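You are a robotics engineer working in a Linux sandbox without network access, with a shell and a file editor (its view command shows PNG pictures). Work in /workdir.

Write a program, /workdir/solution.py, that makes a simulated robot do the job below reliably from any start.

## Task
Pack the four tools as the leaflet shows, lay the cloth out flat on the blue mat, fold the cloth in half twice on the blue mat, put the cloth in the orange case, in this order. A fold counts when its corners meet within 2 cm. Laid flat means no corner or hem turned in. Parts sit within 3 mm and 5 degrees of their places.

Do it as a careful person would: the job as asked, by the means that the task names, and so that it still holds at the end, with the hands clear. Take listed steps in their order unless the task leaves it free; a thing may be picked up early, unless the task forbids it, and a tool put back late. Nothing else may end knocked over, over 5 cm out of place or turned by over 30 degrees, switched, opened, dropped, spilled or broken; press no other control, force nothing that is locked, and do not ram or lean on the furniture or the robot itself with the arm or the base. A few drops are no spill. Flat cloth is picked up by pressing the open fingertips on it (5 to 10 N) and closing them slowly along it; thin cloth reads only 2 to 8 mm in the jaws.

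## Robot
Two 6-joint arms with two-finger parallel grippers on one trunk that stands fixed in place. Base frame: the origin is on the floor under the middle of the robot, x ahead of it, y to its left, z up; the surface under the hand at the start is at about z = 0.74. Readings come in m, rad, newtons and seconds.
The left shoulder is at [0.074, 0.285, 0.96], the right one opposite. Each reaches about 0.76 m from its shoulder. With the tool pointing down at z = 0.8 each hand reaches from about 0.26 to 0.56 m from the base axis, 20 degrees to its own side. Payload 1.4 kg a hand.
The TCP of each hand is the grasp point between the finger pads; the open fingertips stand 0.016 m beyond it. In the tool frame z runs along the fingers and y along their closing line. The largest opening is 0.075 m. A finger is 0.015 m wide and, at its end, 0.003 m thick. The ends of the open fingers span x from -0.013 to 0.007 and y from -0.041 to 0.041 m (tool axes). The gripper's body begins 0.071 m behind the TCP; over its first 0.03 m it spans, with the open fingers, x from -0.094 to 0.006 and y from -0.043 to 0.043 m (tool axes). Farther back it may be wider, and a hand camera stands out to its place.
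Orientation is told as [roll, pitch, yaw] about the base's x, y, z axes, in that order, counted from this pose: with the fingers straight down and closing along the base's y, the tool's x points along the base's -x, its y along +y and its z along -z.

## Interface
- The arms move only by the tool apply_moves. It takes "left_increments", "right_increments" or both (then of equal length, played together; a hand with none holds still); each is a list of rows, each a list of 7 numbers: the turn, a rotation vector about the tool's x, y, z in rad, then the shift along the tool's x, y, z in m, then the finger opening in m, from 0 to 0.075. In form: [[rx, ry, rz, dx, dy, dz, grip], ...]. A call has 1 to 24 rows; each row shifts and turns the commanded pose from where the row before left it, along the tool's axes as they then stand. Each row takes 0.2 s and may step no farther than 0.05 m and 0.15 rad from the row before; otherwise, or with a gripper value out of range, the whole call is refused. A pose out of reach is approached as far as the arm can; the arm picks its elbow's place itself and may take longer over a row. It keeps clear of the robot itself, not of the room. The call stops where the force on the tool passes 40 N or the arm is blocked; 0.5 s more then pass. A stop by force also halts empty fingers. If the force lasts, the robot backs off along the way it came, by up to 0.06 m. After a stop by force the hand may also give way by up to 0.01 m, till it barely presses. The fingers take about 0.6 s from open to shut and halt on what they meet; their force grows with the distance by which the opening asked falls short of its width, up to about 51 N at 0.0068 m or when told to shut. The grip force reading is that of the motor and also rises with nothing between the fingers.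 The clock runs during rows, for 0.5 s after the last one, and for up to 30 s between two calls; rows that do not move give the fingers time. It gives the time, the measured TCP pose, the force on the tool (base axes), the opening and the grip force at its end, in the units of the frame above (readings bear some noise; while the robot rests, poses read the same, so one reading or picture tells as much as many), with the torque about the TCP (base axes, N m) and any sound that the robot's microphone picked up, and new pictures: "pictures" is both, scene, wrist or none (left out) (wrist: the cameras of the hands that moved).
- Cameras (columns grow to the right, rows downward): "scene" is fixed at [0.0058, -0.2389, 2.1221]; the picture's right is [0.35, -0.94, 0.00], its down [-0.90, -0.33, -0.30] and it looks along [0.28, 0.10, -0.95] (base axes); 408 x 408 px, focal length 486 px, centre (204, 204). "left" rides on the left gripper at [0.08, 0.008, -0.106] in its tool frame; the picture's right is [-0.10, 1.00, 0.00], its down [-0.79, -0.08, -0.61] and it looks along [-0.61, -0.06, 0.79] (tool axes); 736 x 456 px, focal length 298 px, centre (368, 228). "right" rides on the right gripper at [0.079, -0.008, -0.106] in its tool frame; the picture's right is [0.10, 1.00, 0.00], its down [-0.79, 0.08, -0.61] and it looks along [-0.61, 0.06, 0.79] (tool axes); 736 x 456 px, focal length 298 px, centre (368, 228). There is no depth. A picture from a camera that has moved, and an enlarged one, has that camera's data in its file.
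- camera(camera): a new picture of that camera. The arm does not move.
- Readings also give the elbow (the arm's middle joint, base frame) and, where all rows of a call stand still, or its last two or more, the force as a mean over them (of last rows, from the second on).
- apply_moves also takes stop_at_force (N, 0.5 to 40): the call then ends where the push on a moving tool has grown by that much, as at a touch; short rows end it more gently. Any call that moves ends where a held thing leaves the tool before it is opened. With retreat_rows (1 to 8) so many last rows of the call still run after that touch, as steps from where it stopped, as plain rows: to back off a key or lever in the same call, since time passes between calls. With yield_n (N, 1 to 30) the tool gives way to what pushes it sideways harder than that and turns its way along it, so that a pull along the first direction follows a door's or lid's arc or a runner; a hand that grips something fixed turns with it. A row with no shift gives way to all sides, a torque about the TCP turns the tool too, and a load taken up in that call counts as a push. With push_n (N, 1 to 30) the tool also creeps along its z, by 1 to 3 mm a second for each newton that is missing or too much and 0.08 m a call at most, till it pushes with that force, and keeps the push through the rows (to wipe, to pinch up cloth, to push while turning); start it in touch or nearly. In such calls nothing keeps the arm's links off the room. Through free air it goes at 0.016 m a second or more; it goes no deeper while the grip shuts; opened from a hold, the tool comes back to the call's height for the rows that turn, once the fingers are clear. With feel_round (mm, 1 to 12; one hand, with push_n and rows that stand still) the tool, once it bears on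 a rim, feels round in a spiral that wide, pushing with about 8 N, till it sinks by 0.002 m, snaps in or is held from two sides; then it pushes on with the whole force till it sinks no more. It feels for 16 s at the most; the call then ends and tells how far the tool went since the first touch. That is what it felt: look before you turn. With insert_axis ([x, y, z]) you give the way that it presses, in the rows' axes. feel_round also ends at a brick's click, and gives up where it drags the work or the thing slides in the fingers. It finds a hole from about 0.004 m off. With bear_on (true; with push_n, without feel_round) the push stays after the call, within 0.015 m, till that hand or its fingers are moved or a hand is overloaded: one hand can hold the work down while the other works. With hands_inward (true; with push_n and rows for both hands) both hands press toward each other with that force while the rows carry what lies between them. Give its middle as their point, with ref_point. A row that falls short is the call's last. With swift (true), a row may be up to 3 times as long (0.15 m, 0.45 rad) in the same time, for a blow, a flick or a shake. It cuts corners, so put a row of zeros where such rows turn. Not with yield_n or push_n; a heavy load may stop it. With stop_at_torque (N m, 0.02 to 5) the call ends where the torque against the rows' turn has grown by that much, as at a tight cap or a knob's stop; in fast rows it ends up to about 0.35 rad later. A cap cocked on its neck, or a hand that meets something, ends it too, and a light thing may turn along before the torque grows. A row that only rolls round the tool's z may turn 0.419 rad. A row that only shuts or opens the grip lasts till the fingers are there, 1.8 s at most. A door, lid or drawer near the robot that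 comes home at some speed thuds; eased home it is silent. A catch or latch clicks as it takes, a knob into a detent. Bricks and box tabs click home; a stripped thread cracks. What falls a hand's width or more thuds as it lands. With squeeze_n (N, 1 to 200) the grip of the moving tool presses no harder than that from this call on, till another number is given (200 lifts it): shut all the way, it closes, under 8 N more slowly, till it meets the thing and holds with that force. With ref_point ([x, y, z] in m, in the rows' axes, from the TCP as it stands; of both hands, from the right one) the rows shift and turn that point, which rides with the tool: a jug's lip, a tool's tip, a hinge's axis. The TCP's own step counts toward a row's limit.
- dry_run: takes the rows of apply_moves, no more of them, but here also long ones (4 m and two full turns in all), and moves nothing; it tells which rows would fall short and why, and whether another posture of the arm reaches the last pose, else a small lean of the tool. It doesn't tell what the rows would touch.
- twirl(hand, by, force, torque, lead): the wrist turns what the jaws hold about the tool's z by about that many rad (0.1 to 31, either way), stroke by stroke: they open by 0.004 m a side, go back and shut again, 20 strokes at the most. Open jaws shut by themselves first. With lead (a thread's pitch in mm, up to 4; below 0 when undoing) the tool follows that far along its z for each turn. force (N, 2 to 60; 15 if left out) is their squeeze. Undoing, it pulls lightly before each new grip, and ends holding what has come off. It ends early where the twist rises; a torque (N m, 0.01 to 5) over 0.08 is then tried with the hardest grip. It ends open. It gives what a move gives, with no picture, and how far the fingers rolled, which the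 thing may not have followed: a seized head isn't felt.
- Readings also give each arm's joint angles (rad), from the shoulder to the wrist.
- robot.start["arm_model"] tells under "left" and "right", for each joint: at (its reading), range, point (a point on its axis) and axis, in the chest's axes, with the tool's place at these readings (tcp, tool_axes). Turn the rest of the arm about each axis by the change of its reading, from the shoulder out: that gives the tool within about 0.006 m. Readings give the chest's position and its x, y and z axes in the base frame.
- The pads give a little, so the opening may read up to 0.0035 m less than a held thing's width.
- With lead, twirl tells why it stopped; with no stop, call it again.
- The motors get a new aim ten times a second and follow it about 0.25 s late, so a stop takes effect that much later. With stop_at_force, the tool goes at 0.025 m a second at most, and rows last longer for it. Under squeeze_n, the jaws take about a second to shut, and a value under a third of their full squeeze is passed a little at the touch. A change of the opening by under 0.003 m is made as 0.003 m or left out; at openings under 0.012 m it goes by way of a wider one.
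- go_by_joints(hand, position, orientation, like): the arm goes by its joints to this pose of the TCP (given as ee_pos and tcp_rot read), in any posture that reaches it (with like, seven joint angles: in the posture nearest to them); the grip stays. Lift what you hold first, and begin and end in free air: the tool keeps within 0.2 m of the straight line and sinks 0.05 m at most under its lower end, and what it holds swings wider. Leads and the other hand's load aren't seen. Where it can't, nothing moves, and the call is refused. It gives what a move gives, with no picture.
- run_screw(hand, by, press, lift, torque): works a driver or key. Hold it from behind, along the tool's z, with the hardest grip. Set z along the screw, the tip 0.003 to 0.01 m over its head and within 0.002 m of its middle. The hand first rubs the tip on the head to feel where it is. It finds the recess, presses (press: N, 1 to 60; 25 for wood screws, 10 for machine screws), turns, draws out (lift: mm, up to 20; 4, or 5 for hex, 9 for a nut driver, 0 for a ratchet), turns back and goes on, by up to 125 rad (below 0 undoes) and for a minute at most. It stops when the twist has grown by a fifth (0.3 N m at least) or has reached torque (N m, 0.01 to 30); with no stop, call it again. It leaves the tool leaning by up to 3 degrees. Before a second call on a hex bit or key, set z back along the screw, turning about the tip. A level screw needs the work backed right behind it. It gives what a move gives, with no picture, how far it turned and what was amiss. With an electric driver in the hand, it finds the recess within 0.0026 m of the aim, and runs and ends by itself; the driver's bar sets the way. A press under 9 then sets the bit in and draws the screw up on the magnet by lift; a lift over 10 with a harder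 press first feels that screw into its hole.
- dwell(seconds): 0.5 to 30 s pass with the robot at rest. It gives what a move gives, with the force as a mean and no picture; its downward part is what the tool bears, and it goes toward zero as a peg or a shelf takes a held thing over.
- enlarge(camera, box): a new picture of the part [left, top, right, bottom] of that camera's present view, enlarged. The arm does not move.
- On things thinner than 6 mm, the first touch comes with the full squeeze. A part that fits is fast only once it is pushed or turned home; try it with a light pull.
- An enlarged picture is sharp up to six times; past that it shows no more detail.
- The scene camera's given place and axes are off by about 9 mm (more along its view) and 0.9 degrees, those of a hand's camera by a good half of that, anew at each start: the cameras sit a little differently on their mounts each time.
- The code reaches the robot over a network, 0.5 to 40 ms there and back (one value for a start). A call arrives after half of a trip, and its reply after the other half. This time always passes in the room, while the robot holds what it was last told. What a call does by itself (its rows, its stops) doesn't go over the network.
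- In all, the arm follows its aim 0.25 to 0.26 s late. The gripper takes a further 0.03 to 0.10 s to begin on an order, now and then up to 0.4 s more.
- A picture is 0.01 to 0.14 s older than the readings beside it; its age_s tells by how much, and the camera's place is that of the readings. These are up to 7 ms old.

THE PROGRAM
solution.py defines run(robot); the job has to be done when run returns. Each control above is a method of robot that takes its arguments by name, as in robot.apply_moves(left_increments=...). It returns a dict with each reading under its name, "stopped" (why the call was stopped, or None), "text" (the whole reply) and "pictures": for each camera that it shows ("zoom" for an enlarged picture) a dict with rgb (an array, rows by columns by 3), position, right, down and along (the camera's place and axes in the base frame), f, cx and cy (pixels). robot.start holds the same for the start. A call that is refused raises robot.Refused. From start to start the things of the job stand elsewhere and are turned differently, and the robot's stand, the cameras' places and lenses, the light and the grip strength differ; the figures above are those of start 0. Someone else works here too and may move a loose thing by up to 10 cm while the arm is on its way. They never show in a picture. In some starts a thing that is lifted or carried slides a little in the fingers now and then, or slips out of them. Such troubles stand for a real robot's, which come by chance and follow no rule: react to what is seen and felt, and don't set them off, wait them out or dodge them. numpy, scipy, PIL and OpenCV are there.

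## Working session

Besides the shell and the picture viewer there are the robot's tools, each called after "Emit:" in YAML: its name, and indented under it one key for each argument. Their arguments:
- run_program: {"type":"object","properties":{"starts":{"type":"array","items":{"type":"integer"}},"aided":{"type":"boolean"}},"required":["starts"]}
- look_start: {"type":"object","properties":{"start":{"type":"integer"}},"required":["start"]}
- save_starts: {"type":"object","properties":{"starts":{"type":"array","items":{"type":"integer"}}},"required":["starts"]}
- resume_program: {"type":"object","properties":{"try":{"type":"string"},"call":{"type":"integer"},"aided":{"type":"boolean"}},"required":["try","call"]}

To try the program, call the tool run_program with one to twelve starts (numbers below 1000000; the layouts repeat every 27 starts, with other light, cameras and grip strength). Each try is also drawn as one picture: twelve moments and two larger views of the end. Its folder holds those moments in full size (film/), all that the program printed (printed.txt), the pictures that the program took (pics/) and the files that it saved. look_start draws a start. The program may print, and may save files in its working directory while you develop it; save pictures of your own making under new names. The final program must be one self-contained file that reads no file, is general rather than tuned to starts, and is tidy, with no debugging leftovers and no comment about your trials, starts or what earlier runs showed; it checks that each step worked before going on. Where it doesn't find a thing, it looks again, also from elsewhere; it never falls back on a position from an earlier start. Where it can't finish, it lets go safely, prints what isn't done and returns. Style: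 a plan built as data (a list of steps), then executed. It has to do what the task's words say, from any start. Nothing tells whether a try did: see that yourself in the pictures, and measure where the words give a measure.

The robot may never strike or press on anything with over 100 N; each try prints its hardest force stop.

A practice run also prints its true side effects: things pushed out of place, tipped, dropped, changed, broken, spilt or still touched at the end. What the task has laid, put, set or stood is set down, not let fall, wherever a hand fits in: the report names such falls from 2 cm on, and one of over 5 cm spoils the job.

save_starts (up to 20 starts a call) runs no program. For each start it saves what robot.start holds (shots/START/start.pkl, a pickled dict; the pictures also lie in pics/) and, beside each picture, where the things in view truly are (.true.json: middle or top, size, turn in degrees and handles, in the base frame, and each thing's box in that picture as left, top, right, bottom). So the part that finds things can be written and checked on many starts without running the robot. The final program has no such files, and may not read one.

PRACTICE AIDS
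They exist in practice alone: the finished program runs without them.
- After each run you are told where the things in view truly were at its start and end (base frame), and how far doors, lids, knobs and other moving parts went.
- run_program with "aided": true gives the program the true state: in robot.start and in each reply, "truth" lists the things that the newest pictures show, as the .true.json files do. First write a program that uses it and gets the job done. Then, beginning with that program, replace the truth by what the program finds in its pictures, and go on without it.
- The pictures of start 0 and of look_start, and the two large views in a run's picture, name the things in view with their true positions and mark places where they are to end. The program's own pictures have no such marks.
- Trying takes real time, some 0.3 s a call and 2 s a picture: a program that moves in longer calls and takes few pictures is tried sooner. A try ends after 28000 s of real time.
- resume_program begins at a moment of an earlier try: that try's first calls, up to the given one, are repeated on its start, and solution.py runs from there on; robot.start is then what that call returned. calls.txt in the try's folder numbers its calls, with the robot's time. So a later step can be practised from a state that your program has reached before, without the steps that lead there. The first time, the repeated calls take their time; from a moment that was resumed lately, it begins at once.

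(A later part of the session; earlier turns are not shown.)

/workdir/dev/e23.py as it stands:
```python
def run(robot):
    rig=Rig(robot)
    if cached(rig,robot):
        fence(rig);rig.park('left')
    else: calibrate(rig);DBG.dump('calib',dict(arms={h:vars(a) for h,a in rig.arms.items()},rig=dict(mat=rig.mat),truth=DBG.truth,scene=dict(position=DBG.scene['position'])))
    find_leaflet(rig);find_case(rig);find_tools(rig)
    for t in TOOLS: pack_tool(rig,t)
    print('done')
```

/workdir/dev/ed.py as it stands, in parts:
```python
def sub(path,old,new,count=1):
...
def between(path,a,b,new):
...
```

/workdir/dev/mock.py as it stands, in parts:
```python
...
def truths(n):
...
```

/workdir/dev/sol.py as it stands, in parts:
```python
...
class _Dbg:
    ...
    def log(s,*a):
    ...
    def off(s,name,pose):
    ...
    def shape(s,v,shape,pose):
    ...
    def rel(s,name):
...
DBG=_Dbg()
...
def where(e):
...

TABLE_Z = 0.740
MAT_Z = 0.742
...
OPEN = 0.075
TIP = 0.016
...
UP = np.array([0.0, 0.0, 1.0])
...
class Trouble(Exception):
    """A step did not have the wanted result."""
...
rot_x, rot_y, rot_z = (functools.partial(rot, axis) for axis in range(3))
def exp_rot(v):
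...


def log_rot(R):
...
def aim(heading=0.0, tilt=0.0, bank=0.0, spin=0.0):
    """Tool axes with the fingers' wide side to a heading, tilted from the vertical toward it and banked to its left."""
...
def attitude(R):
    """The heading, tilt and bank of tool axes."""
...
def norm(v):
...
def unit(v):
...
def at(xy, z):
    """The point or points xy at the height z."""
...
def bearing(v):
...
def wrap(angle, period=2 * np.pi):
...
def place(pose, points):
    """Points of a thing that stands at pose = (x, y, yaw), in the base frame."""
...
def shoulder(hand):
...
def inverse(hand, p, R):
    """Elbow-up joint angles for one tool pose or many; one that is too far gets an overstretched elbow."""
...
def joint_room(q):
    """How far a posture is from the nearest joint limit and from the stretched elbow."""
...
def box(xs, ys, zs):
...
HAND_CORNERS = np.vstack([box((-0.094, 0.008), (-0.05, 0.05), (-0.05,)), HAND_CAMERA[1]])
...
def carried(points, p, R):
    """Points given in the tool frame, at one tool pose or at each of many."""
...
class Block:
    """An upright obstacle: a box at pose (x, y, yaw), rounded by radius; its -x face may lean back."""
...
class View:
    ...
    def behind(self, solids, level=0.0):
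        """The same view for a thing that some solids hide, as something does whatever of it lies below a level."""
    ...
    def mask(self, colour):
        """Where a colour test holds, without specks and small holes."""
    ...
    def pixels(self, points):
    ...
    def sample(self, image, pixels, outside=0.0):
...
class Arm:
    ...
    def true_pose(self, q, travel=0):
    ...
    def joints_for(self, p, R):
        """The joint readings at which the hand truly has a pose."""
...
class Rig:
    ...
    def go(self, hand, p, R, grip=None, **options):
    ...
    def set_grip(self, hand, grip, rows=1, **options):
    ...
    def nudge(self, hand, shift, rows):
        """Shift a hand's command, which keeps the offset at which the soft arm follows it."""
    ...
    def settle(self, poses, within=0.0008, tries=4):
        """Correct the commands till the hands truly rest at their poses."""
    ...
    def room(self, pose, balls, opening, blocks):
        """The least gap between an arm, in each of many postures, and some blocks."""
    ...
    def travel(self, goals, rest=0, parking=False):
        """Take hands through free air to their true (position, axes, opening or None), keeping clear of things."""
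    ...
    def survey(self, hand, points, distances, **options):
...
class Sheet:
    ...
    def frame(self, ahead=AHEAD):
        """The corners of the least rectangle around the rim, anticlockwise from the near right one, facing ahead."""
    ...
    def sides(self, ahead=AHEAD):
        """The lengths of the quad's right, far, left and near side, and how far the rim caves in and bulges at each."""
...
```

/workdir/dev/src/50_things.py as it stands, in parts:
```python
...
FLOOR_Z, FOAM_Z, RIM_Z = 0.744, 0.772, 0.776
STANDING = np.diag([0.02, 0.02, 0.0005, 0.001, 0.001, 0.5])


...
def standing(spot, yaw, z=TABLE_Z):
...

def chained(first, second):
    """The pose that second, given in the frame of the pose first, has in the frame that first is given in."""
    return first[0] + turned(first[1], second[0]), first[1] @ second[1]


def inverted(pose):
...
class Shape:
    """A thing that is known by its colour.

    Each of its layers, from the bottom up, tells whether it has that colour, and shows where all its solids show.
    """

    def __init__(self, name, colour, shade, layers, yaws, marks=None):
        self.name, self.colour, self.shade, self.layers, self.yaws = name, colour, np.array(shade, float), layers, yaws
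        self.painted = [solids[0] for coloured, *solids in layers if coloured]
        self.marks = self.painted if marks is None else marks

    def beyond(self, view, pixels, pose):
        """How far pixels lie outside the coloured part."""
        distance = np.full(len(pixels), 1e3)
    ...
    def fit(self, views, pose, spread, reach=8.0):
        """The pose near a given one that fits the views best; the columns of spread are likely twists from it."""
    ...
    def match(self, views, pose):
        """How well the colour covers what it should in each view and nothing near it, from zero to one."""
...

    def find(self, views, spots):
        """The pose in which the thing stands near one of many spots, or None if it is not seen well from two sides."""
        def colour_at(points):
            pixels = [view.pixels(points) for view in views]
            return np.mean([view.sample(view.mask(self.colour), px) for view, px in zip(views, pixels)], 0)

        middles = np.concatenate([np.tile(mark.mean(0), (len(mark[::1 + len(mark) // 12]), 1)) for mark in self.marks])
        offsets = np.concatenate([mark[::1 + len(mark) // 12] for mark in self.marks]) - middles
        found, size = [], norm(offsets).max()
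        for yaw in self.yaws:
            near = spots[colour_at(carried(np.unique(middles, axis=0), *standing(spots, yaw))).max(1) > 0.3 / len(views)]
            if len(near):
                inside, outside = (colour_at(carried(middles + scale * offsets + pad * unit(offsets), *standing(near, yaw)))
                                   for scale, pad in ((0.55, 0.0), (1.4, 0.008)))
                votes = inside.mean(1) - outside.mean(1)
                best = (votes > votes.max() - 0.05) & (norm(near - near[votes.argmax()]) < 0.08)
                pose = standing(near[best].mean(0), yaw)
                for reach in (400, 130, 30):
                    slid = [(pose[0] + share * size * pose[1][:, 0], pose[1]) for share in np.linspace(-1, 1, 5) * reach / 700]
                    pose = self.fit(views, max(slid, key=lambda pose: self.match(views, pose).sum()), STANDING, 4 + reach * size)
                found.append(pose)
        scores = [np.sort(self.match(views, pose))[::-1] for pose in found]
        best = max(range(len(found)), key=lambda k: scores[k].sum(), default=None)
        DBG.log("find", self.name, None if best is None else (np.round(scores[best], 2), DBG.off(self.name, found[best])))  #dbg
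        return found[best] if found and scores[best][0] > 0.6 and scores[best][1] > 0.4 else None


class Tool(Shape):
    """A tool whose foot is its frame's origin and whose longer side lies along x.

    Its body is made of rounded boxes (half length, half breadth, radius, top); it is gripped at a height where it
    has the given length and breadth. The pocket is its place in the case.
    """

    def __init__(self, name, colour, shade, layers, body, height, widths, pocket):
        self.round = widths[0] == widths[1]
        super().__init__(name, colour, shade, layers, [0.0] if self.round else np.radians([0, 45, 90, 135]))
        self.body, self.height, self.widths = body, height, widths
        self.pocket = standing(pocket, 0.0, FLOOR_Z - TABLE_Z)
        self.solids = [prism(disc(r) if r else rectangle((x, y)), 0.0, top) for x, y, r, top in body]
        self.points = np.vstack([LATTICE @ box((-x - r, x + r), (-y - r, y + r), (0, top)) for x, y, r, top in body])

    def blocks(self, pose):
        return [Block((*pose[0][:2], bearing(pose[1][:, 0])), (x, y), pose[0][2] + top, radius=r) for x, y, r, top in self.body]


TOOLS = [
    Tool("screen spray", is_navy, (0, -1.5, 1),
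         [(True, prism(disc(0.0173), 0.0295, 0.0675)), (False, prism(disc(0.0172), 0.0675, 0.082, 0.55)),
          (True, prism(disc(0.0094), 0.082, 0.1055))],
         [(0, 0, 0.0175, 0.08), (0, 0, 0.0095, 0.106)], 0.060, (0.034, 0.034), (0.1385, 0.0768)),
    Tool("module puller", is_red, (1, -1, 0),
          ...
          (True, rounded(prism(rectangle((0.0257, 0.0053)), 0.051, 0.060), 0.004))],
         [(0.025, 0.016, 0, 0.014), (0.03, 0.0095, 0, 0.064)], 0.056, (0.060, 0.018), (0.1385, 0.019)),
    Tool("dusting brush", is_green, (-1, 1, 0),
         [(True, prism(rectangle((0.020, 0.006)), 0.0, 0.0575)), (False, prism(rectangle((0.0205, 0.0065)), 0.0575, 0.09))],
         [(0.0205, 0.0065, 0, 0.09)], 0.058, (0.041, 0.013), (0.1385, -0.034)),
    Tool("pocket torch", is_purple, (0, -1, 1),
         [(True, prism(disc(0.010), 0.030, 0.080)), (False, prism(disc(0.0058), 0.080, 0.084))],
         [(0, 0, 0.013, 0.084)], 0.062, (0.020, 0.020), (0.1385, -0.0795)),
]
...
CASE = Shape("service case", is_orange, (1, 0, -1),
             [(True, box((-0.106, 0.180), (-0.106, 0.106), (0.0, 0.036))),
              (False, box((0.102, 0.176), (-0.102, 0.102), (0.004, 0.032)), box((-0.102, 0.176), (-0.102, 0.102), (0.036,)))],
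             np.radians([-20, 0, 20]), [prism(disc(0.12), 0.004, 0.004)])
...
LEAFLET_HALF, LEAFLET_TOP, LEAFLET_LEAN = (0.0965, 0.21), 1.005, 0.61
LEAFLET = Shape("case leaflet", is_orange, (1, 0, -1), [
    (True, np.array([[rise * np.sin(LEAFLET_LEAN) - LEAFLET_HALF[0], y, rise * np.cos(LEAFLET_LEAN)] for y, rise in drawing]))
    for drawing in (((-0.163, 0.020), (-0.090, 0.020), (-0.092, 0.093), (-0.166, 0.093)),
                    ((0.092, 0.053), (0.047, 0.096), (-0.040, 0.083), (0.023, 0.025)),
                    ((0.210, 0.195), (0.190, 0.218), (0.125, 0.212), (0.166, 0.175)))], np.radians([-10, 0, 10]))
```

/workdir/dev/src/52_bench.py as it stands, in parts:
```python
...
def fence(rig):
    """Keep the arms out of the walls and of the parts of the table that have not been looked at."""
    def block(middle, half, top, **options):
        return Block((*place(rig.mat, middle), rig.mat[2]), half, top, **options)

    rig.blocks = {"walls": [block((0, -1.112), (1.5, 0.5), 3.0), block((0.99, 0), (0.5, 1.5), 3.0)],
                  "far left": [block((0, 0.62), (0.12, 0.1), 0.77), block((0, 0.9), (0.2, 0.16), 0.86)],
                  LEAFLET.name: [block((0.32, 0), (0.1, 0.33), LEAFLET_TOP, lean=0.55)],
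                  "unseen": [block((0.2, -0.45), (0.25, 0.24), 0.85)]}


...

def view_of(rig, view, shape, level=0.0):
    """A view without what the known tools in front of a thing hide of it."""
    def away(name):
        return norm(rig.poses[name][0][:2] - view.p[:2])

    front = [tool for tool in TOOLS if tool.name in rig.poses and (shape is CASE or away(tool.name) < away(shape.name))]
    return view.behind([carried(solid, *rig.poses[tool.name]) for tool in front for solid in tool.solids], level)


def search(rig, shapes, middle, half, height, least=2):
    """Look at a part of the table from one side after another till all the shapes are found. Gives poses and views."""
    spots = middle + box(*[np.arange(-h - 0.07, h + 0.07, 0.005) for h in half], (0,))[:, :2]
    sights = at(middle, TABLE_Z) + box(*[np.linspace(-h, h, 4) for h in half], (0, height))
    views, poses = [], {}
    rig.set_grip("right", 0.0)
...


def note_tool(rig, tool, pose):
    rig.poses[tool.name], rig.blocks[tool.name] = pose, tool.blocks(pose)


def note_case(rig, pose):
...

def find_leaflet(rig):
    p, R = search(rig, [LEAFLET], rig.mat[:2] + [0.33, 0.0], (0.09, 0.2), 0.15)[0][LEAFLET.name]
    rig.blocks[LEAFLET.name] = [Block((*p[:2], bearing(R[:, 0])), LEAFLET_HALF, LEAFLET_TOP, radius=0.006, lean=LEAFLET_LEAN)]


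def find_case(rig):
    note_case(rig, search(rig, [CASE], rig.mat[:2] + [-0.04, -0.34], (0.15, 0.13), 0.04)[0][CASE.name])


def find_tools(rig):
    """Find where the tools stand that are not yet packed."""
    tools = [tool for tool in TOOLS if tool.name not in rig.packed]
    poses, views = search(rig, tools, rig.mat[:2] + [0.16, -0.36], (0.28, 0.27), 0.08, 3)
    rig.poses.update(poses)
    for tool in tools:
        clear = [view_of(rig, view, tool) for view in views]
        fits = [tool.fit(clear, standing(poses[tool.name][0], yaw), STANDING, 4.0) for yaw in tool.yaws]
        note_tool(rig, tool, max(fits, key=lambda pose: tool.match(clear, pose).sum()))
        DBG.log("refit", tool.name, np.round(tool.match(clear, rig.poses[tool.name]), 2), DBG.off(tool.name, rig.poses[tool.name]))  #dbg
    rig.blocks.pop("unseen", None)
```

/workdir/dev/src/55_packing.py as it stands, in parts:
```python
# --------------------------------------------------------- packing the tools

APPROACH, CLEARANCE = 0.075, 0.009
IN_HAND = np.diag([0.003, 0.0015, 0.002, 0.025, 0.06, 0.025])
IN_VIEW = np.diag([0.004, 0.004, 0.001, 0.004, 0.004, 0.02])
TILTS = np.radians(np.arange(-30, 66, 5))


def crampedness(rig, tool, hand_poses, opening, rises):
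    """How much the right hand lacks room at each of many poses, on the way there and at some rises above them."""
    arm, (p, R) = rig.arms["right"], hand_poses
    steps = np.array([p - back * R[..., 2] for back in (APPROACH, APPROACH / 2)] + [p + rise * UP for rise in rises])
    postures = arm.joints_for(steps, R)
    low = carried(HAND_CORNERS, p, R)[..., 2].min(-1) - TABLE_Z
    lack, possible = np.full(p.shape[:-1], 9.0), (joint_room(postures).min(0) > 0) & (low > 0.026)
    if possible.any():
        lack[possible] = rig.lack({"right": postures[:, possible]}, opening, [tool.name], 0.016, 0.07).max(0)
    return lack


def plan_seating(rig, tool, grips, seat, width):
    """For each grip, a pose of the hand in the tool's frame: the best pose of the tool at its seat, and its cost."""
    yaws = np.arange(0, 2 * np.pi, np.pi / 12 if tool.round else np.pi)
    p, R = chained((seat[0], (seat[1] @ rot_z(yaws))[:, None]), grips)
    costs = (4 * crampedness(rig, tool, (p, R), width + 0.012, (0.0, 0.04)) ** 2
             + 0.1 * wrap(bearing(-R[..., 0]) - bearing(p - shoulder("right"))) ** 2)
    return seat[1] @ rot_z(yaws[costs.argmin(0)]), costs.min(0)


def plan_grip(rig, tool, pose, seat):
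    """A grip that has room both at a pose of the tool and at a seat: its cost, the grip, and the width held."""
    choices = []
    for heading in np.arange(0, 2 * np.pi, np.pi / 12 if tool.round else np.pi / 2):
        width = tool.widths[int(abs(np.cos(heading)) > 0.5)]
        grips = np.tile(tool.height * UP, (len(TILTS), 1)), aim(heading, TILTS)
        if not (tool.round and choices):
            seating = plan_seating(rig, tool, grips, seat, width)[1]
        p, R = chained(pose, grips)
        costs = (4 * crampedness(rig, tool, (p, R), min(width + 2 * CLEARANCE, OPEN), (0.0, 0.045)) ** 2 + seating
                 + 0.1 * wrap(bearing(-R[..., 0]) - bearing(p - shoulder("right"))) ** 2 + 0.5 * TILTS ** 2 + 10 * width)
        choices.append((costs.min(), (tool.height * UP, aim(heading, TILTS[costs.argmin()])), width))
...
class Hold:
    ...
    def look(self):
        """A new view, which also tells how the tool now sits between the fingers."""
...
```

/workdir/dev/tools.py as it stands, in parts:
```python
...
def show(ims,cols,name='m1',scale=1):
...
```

```bash
cd /workdir/dev; python - <<'E'
import mock
print(mock.truths(6)['brush holder'], mock.truths(6).get('scrap tray'))
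from ed import *
f='src/50_things.py'
sub(f,"STANDING = np.diag([0.02, 0.02, 0.0005, 0.001, 0.001, 0.5])","STANDING = np.diag([0.02, 0.02, 0.0005, 0.001, 0.001, 0.5])\nLYING = np.diag([0.02, 0.02, 0.002, 0.03, 0.03, 0.5])")
sub(f,"""    Each of its layers, from the bottom up, tells whether it has that colour, and shows where all its solids show.
""","""    Each of its layers, from the bottom up, tells whether it has that colour, and shows where all its solids show.
    It stands at about one of its yaws, or lies in about one of its rests.
""")
sub(f,"        self.marks = self.painted if marks is None else marks\n","        self.marks, self.rests = self.painted if marks is None else marks, []\n")
between(f,"    def find(self, views, spots):","class Tool(Shape)",'''    def locate(self, views, spots, stance, spread):
        """The best pose like a stance near one of many spots, and how well it matches from the best side to the worst."""
        def colour_at(points, spots):
            points = carried(points, *stance) + at(spots, TABLE_Z)[:, None]
            return np.mean([view.sample(view.mask(self.colour), view.pixels(points)) for view in views], 0)

        middles = np.concatenate([np.tile(mark.mean(0), (len(mark[::1 + len(mark) // 12]), 1)) for mark in self.marks])
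        offsets = np.concatenate([mark[::1 + len(mark) // 12] for mark in self.marks]) - middles
        near, size = spots[colour_at(np.unique(middles, axis=0), spots).max(1) > 0.3 / len(views)], norm(offsets).max()
        if not len(near):
            return None, np.zeros(len(views))
        votes = (colour_at(middles + 0.55 * offsets, near) - colour_at(middles + 1.4 * offsets + 0.008 * unit(offsets), near)).mean(1)
        best = (votes > votes.max() - 0.05) & (norm(near - near[votes.argmax()]) < 0.08)
        pose = chained(standing(near[best].mean(0), 0.0), stance)
        for reach in size * np.array([400, 130, 30]):
            slid = [(pose[0] + shift * at(pose[1][:, 0], 0.0), pose[1]) for shift in np.linspace(-1, 1, 5) * reach / 700]
            pose = self.fit(views, max(slid, key=lambda pose: self.match(views, pose).sum()), spread, 4 + reach)
        return pose, np.sort(self.match(views, pose))[::-1]

    def find(self, views, spots):
        """The thing's pose near one of many spots, or None if it is not seen well from two sides."""
        found = [self.locate(views, spots, standing((0, 0), yaw, 0.0), STANDING) for yaw in self.yaws]
        if max(scores[1] for _, scores in found) < 0.75:
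            found += [(pose, 0.85 * scores) for pose, scores in (self.locate(views, spots, rest, LYING) for rest in self.rests)]
        pose, scores = max(found, key=lambda candidate: candidate[1].sum())
        DBG.log("find", self.name, pose and (np.round(scores, 2), round(pose[1][2, 2], 1), DBG.off(self.name, pose)))  #dbg
        return pose if scores[0] > 0.65 and scores[1] > 0.55 else None


''')
between(f,"    def blocks(self, pose):","TOOLS = [",'''        for roll, yaw in itertools.product([np.pi / 2, 0.0][:2 - self.round], np.arange(8) * np.pi / 4):
            R = rot_z(yaw) @ rot_y(np.pi / 2) @ rot_z(roll)
            self.rests.append((-(self.points @ R[2]).min() * UP - height * R[:, 2], R))

    def blocks(self, pose):
        p, R = pose
        if is_upright(pose):
            return [Block((*p[:2], bearing(R[:, 0])), (x, y), p[2] + top, radius=r) for x, y, r, top in self.body]
        points = carried(self.points, *pose)
        half = np.ptp(points @ rot_z(bearing(R[:, 2])), axis=0)[:2] / 2
        return [Block((*points.mean(0)[:2], bearing(R[:, 2])), half, points[:, 2].max())]


''')
sub(f,"for x, y, r, top in body])\n\n        for roll","for x, y, r, top in body])\n        for roll")
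sub(f,"def chained(","def is_upright(pose):\n    return pose[1][2, 2] > 0.9\n\n\ndef chained(")
sub(f,"(0.1385, 0.0768)","(0.1397, 0.0777)");sub(f,"(0.1385, 0.019)","(0.1397, 0.0194)");sub(f,"(0.1385, -0.034)","(0.1397, -0.0338)");sub(f,"(0.1385, -0.0795)","(0.1397, -0.0795)")
sub(f,"0.060, (0.034, 0.034)","0.056, (0.034, 0.034)")
f='src/52_bench.py'
sub(f,"""                  LEAFLET.name: [block""","""                  "holder": [block((0.16, -0.305), (0.016, 0.03), 0.758)],
                  LEAFLET.name: [block""")
between(f,"def search(","def note_tool(",'''def search(rig, shapes, areas, least=2):
    """Look at parts of the table (middle, half size, height) till all the shapes are found. Gives poses and views."""
    views, poses, spots = [], {}, np.zeros((0, 2))
    rig.set_grip("right", 0.0)
    for middle, half, height in areas:
        sights = at(middle, TABLE_Z) + box(*[np.linspace(-h, h, 4) for h in half], (0, height))
        views.append(rig.survey("right", sights[sights[:, 0] > 0.19], (0.3, 0.55), upright=0.5, lowest=0.92,
                                away_from=[view.p for view in views[-3:]]))
        grid = middle + box(*[np.arange(-h - 0.08, h + 0.08, 0.005) for h in half], (0,))[:, :2]
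        spots = np.unique(np.vstack([spots, np.round(grid / 0.005) * 0.005]), axis=0)
        if len(views) >= least:
            poses.update({shape.name: shape.find(views, spots) for shape in shapes if poses.get(shape.name) is None})
            if all(pose is not None for pose in poses.values()):
                return poses, views
    raise Trouble("not to be seen: " + ", ".join(name for name, pose in poses.items() if pose is None))


''')
between(f,"def find_leaflet(",None,'''def find_leaflet(rig):
    p, R = search(rig, [LEAFLET], 5 * [(rig.mat[:2] + [0.33, 0.0], (0.09, 0.2), 0.15)])[0][LEAFLET.name]
    rig.blocks[LEAFLET.name] = [Block((*p[:2], bearing(R[:, 0])), LEAFLET_HALF, LEAFLET_TOP, radius=0.006, lean=LEAFLET_LEAN)]


def find_case(rig):
    poses, views = search(rig, [CASE], 5 * [(rig.mat[:2] + [-0.04, -0.34], (0.15, 0.13), 0.04)])
    note_case(rig, poses[CASE.name])
    return views


def find_tools(rig):
    """Find the tools that are not yet packed, looking also where the next one was last, and on the mat."""
    tools = [tool for tool in TOOLS if tool.name not in rig.packed]
    bench, mat = (rig.mat[:2] + [0.16, -0.36], (0.28, 0.27), 0.08), (rig.mat[:2] + [0.05, -0.05], (0.2, 0.2), 0.08)
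    last = [(rig.poses[tools[0].name][0][:2], (0.12, 0.12), 0.08)] * 2 if tools[0].name in rig.poses else []
    poses, views = search(rig, tools, last + 5 * [bench] + 2 * [mat], len(last) + 3)
    rig.poses.update(poses)
    for tool in tools:
        clear, (p, R) = [view_of(rig, view, tool) for view in views], poses[tool.name]
        fits = ([tool.fit(clear, standing(p, yaw), STANDING, 4.0) for yaw in tool.yaws] if is_upright((p, R))
                else [tool.fit(clear, (p, R), LYING, 4.0)])
        note_tool(rig, tool, max(fits, key=lambda pose: tool.match(clear, pose).sum()))
        DBG.log("refit", tool.name, np.round(tool.match(clear, rig.poses[tool.name]), 2), DBG.off(tool.name, rig.poses[tool.name]))  #dbg
    rig.blocks.pop("unseen", None)


''')
open('src/55_packing.py','w').write('''# --------------------------------------------------------- packing the tools

APPROACH, CLEARANCE = 0.075, 0.009
CLOSE_UP = np.diag([0.006, 0.006, 0.002, 0.006, 0.006, 0.1])
# Ways to grip a tool: the fingers' tilt from its axis, and how far short of it the TCP stays.
TILTS, SHORTS = box(np.radians(np.arange(-60, 71, 5)), (0.0, 0.007, 0.013), (0,)).T[:2]


def crampedness(rig, tool, hand_poses, opening, rises):
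    """How much the right hand lacks room at each of many poses, on the way there and at some rises above them."""
    arm, (p, R) = rig.arms["right"], hand_poses
    steps = np.array([p - back * R[..., 2] for back in (APPROACH, APPROACH / 2)] + [p + rise * UP for rise in rises])
    postures = arm.joints_for(steps, R)
    tips = box((-0.007, 0.007), (-opening / 2, opening / 2), (TIP,))
    low = np.minimum(carried(HAND_CORNERS, p, R)[..., 2].min(-1) - 0.008, carried(tips, p, R)[..., 2].min(-1))
    lack, possible = np.full(p.shape[:-1], 9.0), (joint_room(postures).min(0) > 0) & (low > TABLE_Z)
    if possible.any():
        lack[possible] = rig.lack({"right": postures[:, possible]}, opening, [tool.name], 0.016, 0.07).max(0)
    return 4 * lack ** 2 + 0.1 * wrap(bearing(-R[..., 0]) - bearing(p - shoulder("right"))) ** 2


def plan_seating(rig, tool, grips, seat, width):
    """For each grip, a pose of the hand in the tool's frame: the best axes for the tool at its seat, and their cost."""
    axes = seat[1] @ rot_z(np.arange(0, 2 * np.pi, np.pi / 12 if tool.round else np.pi))
    costs = crampedness(rig, tool, chained((seat[0], axes[:, None]), grips), width + 0.014, (0.0, 0.04))
    return axes[costs.argmin(0)], costs.min(0)


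def plan_grip(rig, tool, pose, seat):
    """A grip that has room both at a pose of the tool and at a seat: its cost, the grip, and the width held."""
    choices = []
    for heading in np.arange(0, 2 * np.pi, np.pi / 12 if tool.round else np.pi / 2):
        width, axes = tool.widths[int(abs(np.cos(heading)) > 0.5)], aim(heading, TILTS)
        grips = tool.height * UP - SHORTS[:, None] * axes[..., 2], axes
        if not (tool.round and choices):
            seating = plan_seating(rig, tool, grips, seat, width)[1]
        costs = (crampedness(rig, tool, chained(pose, grips), min(width + 2 * CLEARANCE, OPEN), (0.0, 0.045))
                 + seating + 0.5 * TILTS ** 2 + 120 * SHORTS + 10 * width + 20 * abs(pose[1][2] @ axes[0, :, 1]))
        choices.append((costs.min(), tuple(part[costs.argmin()] for part in grips), width))
    return min(choices, key=lambda choice: choice[0])


def stands_on_mat(rig, tool):
    """Poses on the mat at which a tool can be set down for a while."""
    return [standing(rig.mat[:2] + spot, yaw, MAT_Z) for spot in ((0.0, -0.09), (0.1, -0.09)) for yaw in tool.yaws]


def plan_move(rig, tool):
    """A grip, its width, and a stand on the mat if the tool needs another grip to get into its pocket."""
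    pose, pocket = rig.poses[tool.name], chained(rig.poses[CASE.name], tool.pocket)
    plans = [(*plan_grip(rig, tool, pose, pocket), None)] if is_upright(pose) else []
    for stand in stands_on_mat(rig, tool) if not plans or plans[0][0] > 2.0 else ():
        cost, grip, width = plan_grip(rig, tool, pose, stand)
        plans.append((cost + 0.5 * plan_grip(rig, tool, stand, pocket)[0] + 0.2, grip, width, stand))
    cost, grip, width, stand = min(plans, key=lambda plan: plan[0])
    DBG.log("grip", tool.name, round(cost, 2), np.round(np.degrees(attitude(pose[1] @ grip[1])[:2])), width, stand is not None, round(norm(grip[0] - tool.height * UP), 3))  #dbg
    if cost > 16:
        raise Trouble("there is no room to grip the %s" % tool.name)
    return grip, width, stand


class Hold:
    """The right hand's hold on a tool: the width held, and the tool's pose in the hand's frame."""

    def __init__(self, rig, tool, width, pose):
        self.rig, self.arm, self.tool, self.width = rig, rig.arms["right"], tool, width
        self.note(pose)

    def note(self, pose):
        self.rig.poses[self.tool.name], self.inside = pose, chained(inverted(self.arm.pose), pose)
        self.arm.load = carried(self.tool.points, *self.inside)

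    @property
    def pose(self):
        return chained(self.arm.pose, self.inside)

    def feel(self):
        self.note(self.pose)
        if not self.arm.holding:
            raise Trouble("the %s slipped out of the fingers" % self.tool.name)

    def check(self):
        """Make sure that the tool is still held, and see whether it has slid down between the fingers."""
        self.feel()
        views, (p, R) = [view_of(self.rig, self.rig.look("right", learn=False), self.tool)], self.pose
        slides = np.arange(0, 0.04, 0.002)
        scores = [self.tool.match(views, (p - slide * UP, R))[0] for slide in slides]
        DBG.log("held", round(scores[0], 2), round(max(scores), 2), slides[np.argmax(scores)], self.arm.opening, DBG.off(self.tool.name, self.pose), DBG.rel(self.tool.name))  #dbg
        if max(scores) > scores[0] + 0.1:
            self.note((p - slides[np.argmax(scores)] * UP, R))
        DBG.shape(views[0], self.tool, self.pose)  #dbg

    def hand_for(self, pose, height):
        """The hand's pose that has the tool at some height over a pose."""
        return chained((pose[0] + height * UP, pose[1]), inverted(self.inside))

    def bring(self, seats, height):
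        """Carry the tool to some height over the one of some seats at which the hand has most room. Gives its pose there."""
        grip = [part[None] for part in inverted(self.inside)]
        plans = [(seat[0], *plan_seating(self.rig, self.tool, grip, seat, self.width)) for seat in seats]
        p, (R,), _ = min(plans, key=lambda plan: plan[2][0])
        self.rig.travel({"right": (*self.hand_for((p, R), height), None)}, rest=1)
        self.check()
        return p, R

    def release(self, floor):
        """Lower the tool till it stands on a floor, open the hand and draw it back along its fingers."""
        for count in range(3):
            height = self.pose[0][2] - floor
            self.rig.nudge("right", -(max(height, 0) + 0.004) * UP, rows=4)
            DBG.log("sunk", round(self.pose[0][2] - floor, 4), DBG.rel(self.tool.name))  #dbg
            if self.pose[0][2] - floor < 0.0025 or (count and self.pose[0][2] - floor > height - 0.002):
                break
        note_tool(self.rig, self.tool, standing(self.pose[0], bearing(self.pose[1][:, 0])))
        self.arm.load = None
        self.rig.set_grip("right", min(self.width + 0.014, OPEN), rest=1)
        self.rig.nudge("right", -APPROACH * self.arm.reading[1][:, 2], rows=5)


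def take_tool(rig, tool, grip, width):
    """Close in on a tool by sight, grip it and lift it."""
    def close_in(p, R):
        lag = arm.true_pose(inverse("right", *arm.command))[0] - arm.pose[0]
        rig.go("right", p + lag, R, step=0.015, rest=1)

    arm, opening = rig.arms["right"], min(width + 2 * CLEARANCE, OPEN)
    p, R = chained(rig.poses[tool.name], grip)
    rig.travel({"right": (p - APPROACH * R[:, 2], R, opening)}, rest=1)
    for back in (APPROACH / 2, 0.0):
        views = [view_of(rig, rig.look("right", learn=False), tool)]
        pose = tool.fit(views, rig.poses[tool.name], CLOSE_UP)
        DBG.log("seen", np.round(tool.match(views, pose), 2), DBG.off(tool.name, pose))  #dbg
        DBG.shape(views[0], tool, pose)  #dbg
        if tool.match(views, pose)[0] < 0.5 or norm(pose[0] - rig.poses[tool.name][0]) > 0.015:
            raise Trouble("the %s has been moved" % tool.name)
        note_tool(rig, tool, pose)
        p, R = chained(pose, grip)
        close_in(p - back * R[:, 2], R)
        rig.settle({"right": (p - back * R[:, 2], R)}, 0.002, 3)
    rig.set_grip("right", 0.0, rest=1)
    DBG.log("gripped", arm.opening, np.round((arm.pose[0] - p) * 1000, 1))  #dbg
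    if not -0.005 < arm.opening - width < 0.004:
        rig.set_grip("right", opening, rest=1)
        rig.nudge("right", -APPROACH * arm.reading[1][:, 2], rows=5)
        raise Trouble("the %s is not between the fingers" % tool.name)
    middle, turn = pose[0] + tool.height * pose[1][:, 2], exp_rot(np.cross(R[:, 1], arm.pose[1][:, 1]))
    middle += R[:, 1] * ((arm.pose[0] - middle) @ R[:, 1])
    hold = Hold(rig, tool, width, (middle - tool.height * turn @ pose[1][:, 2], turn @ pose[1]))
    del rig.blocks[tool.name]
    rig.go("right", p + 0.05 * UP, R, step=0.02, rest=1)
    return hold


def stand_tool(rig, hold, stands):
    """Set a held tool down on the mat."""
    stand = hold.bring(stands, 0.04)
    rig.go("right", *hold.hand_for(stand, 0.016), step=0.015)
    rig.settle({"right": hold.hand_for(stand, 0.008)}, 0.002, 3)
    hold.feel()
    hold.release(MAT_Z)


def seat_tool(rig, hold):
    """Bring a held tool over its pocket and lower it to the case's floor; if it lands on the foam, try beside that."""
    depth = FOAM_Z - FLOOR_Z
    seat = hold.bring([chained(rig.poses[CASE.name], hold.tool.pocket)], depth + 0.03)
    for miss in 0.0035 * np.array([[0, 0], [1, 0], [-1, 0], [0, 1], [0, -1]]):
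        p, R = hold.hand_for(seat, depth + 0.005)
        rig.settle({"right": (p + place((0, 0, attitude(R)[0]), at(miss, 0.0)), R)}, 0.0007, 7)
        DBG.log("over", DBG.off(hold.tool.name, hold.pose), DBG.rel(hold.tool.name)); rig.look("right", learn=False)  #dbg
        for push in (0.016, 0.008):
            hold.feel()
            rig.nudge("right", -push * UP, rows=4)
            DBG.log("dipped", round(hold.pose[0][2] - seat[0][2], 4), DBG.rel(hold.tool.name))  #dbg
            if hold.pose[0][2] - seat[0][2] < depth - 0.0055:
                return hold.release(seat[0][2])
        rig.nudge("right", 0.03 * UP, rows=3)
        hold.check()
    raise Trouble("the %s does not go into its pocket" % hold.tool.name)


def is_packed(rig, tool, views):
    """Whether some view shows a tool down in its pocket."""
    seat = chained(rig.poses[CASE.name], tool.pocket)
    for view in views:
        view = view_of(rig, view, tool, FOAM_Z, seat)
        p, R = pose = tool.fit([view], seat, np.diag([0.0015, 0.0015, 0.004, 0.02, 0.02, 0.02]))
        DBG.log("packed", np.round(tool.match([view], pose), 2), np.round((p - seat[0]) * 1000, 1), np.round(np.degrees(log_rot(R @ seat[1].T)), 1), DBG.rel(tool.name))  #dbg
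        DBG.shape(view, tool, pose)  #dbg
        if tool.match([view], pose)[0] > 0.6 and norm(p - seat[0]) < 0.01 and norm(log_rot(R @ seat[1].T)) < 0.1:
            rig.packed.append(tool.name)
            note_tool(rig, tool, seat)
            return True
    return False


def move_tool(rig, tool):
    """Take a tool to its pocket, by way of the mat if it needs another grip. After a mishap, set it down there."""
    for _ in range(3):
        grip, width, stand = plan_move(rig, tool)
        hold = take_tool(rig, tool, grip, width)
        try:
            hold.check()
            if stand is None:
                return seat_tool(rig, hold)
            stand_tool(rig, hold, [stand])
        except Trouble as trouble:
            DBG.log("TROUBLE", trouble, where(trouble)); print("T", trouble)  #dbg
            hold.feel()
            stand_tool(rig, hold, stands_on_mat(rig, tool))
            raise


def pack_tool(rig, tool):
    """Set a tool into its pocket; whenever that fails, look afresh at the case and the tools."""
    for attempt in range(6):
        try:
            if attempt:
                if is_packed(rig, tool, find_case(rig)):
                    return
                find_tools(rig)
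            move_tool(rig, tool)
            if is_packed(rig, tool, [rig.look("right", learn=False)]):
                return
        except Trouble as trouble:
            DBG.log("TROUBLE", trouble, where(trouble)); print("T", trouble)  #dbg
            if rig.arms["right"].load is not None and rig.arms["right"].holding:
                raise
            rig.arms["right"].load = None
    raise Trouble("the %s could not be packed" % tool.name)


''')
between('src/52_bench.py','def view_of(','def search(','''def view_of(rig, view, shape, level=0.0, pose=None):
    """A view without what the known tools in front of a thing hide of it."""
    away = norm((pose or rig.poses[shape.name])[0][:2] - view.p[:2])
    front = [tool for tool in TOOLS if tool.name in rig.poses and tool is not shape
             and norm(rig.poses[tool.name][0][:2] - view.p[:2]) < away]
    return view.behind([carried(solid, *rig.poses[tool.name]) for tool in front for solid in tool.solids], level)


''')
E
python build.py x0.py e23.py; python mock.py 6 13 21;  grep -E "grip |TROUB|packed|find" /tmp/mock/dbg.txt | cut -c1-150
```

```text
{'name': 'brush holder', 'centre': [0.57, -0.295, 0.749], 'size': [0.068, 0.044, 0.018], 'yaw': -90.0, 'tilt': 0, 'foot_top_z': [0.74, 0.758]} None
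MOCK: out of reach right [ 0.749 -0.352  0.849]
MOCK: out of reach right [ 0.749 -0.352  0.849]
done
6 sim 139 cpu 24
done
13 sim 143 cpu 22
EXC Trouble('not to be seen: screen spray') [86, 2405, 1356, 1324]
21 sim 31 cpu 43
[6 6s 1r] find case leaflet (array([0.76, 0.74]), 1.0, 'off [14.1  2.7  2.7] -4.7')
[11 13s 2r] find service case (array([0.9 , 0.86]), 1.0, 'off [19.4 16.  -0.3] -4.2')
[18 22s 7r] find screen spray (array([0.46, 0.44, 0.41]), -0.0, 'off [-180.5   75.3  -37.2] 0.0')
[18 22s 8r] find module puller (array([0.91, 0.78, 0.29]), 1.0, 'off [ 10.4 -23.1  -0. ] -0.2')
[18 22s 14r] find dusting brush (array([0.94, 0.74, 0.4 ]), 1.0, 'off [-0.6  1.9  0. ] -4.1')
[18 22s 14r] find pocket torch (array([0.95, 0.82, 0.43]), 1.0, 'off [ 13.8 -18.7   0.1] -0.0')
[20 24s 20r] find screen spray (array([0.44, 0.42, 0.4 , 0.  ]), 0.0, 'off [-183.2   79.1  -33.3] 0.0')
[22 26s 26r] find screen spray (array([0.48, 0.48, 0.45, 0.3 , 0.07]), 0.0, 'off [-190.6   86.1  -35. ] -0.0')
[24 29s 34r] find screen spray (array([0.51, 0.43, 0.37, 0.35, 0.29, 0.23]), -0.0, 'off [-178.1  113.6  -35.5] -0.0')
[26 31s 43r] find screen spray (array([0.55, 0.41, 0.4 , 0.39, 0.36, 0.3 , 0.  ]), -0.0, 'off [-51.2  58.7 -37. ] 0.0')
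    find_leaflet(rig);find_case(rig);find_tools(rig)
  File "/workdir/solution.py", line 1356, in find_tools
```

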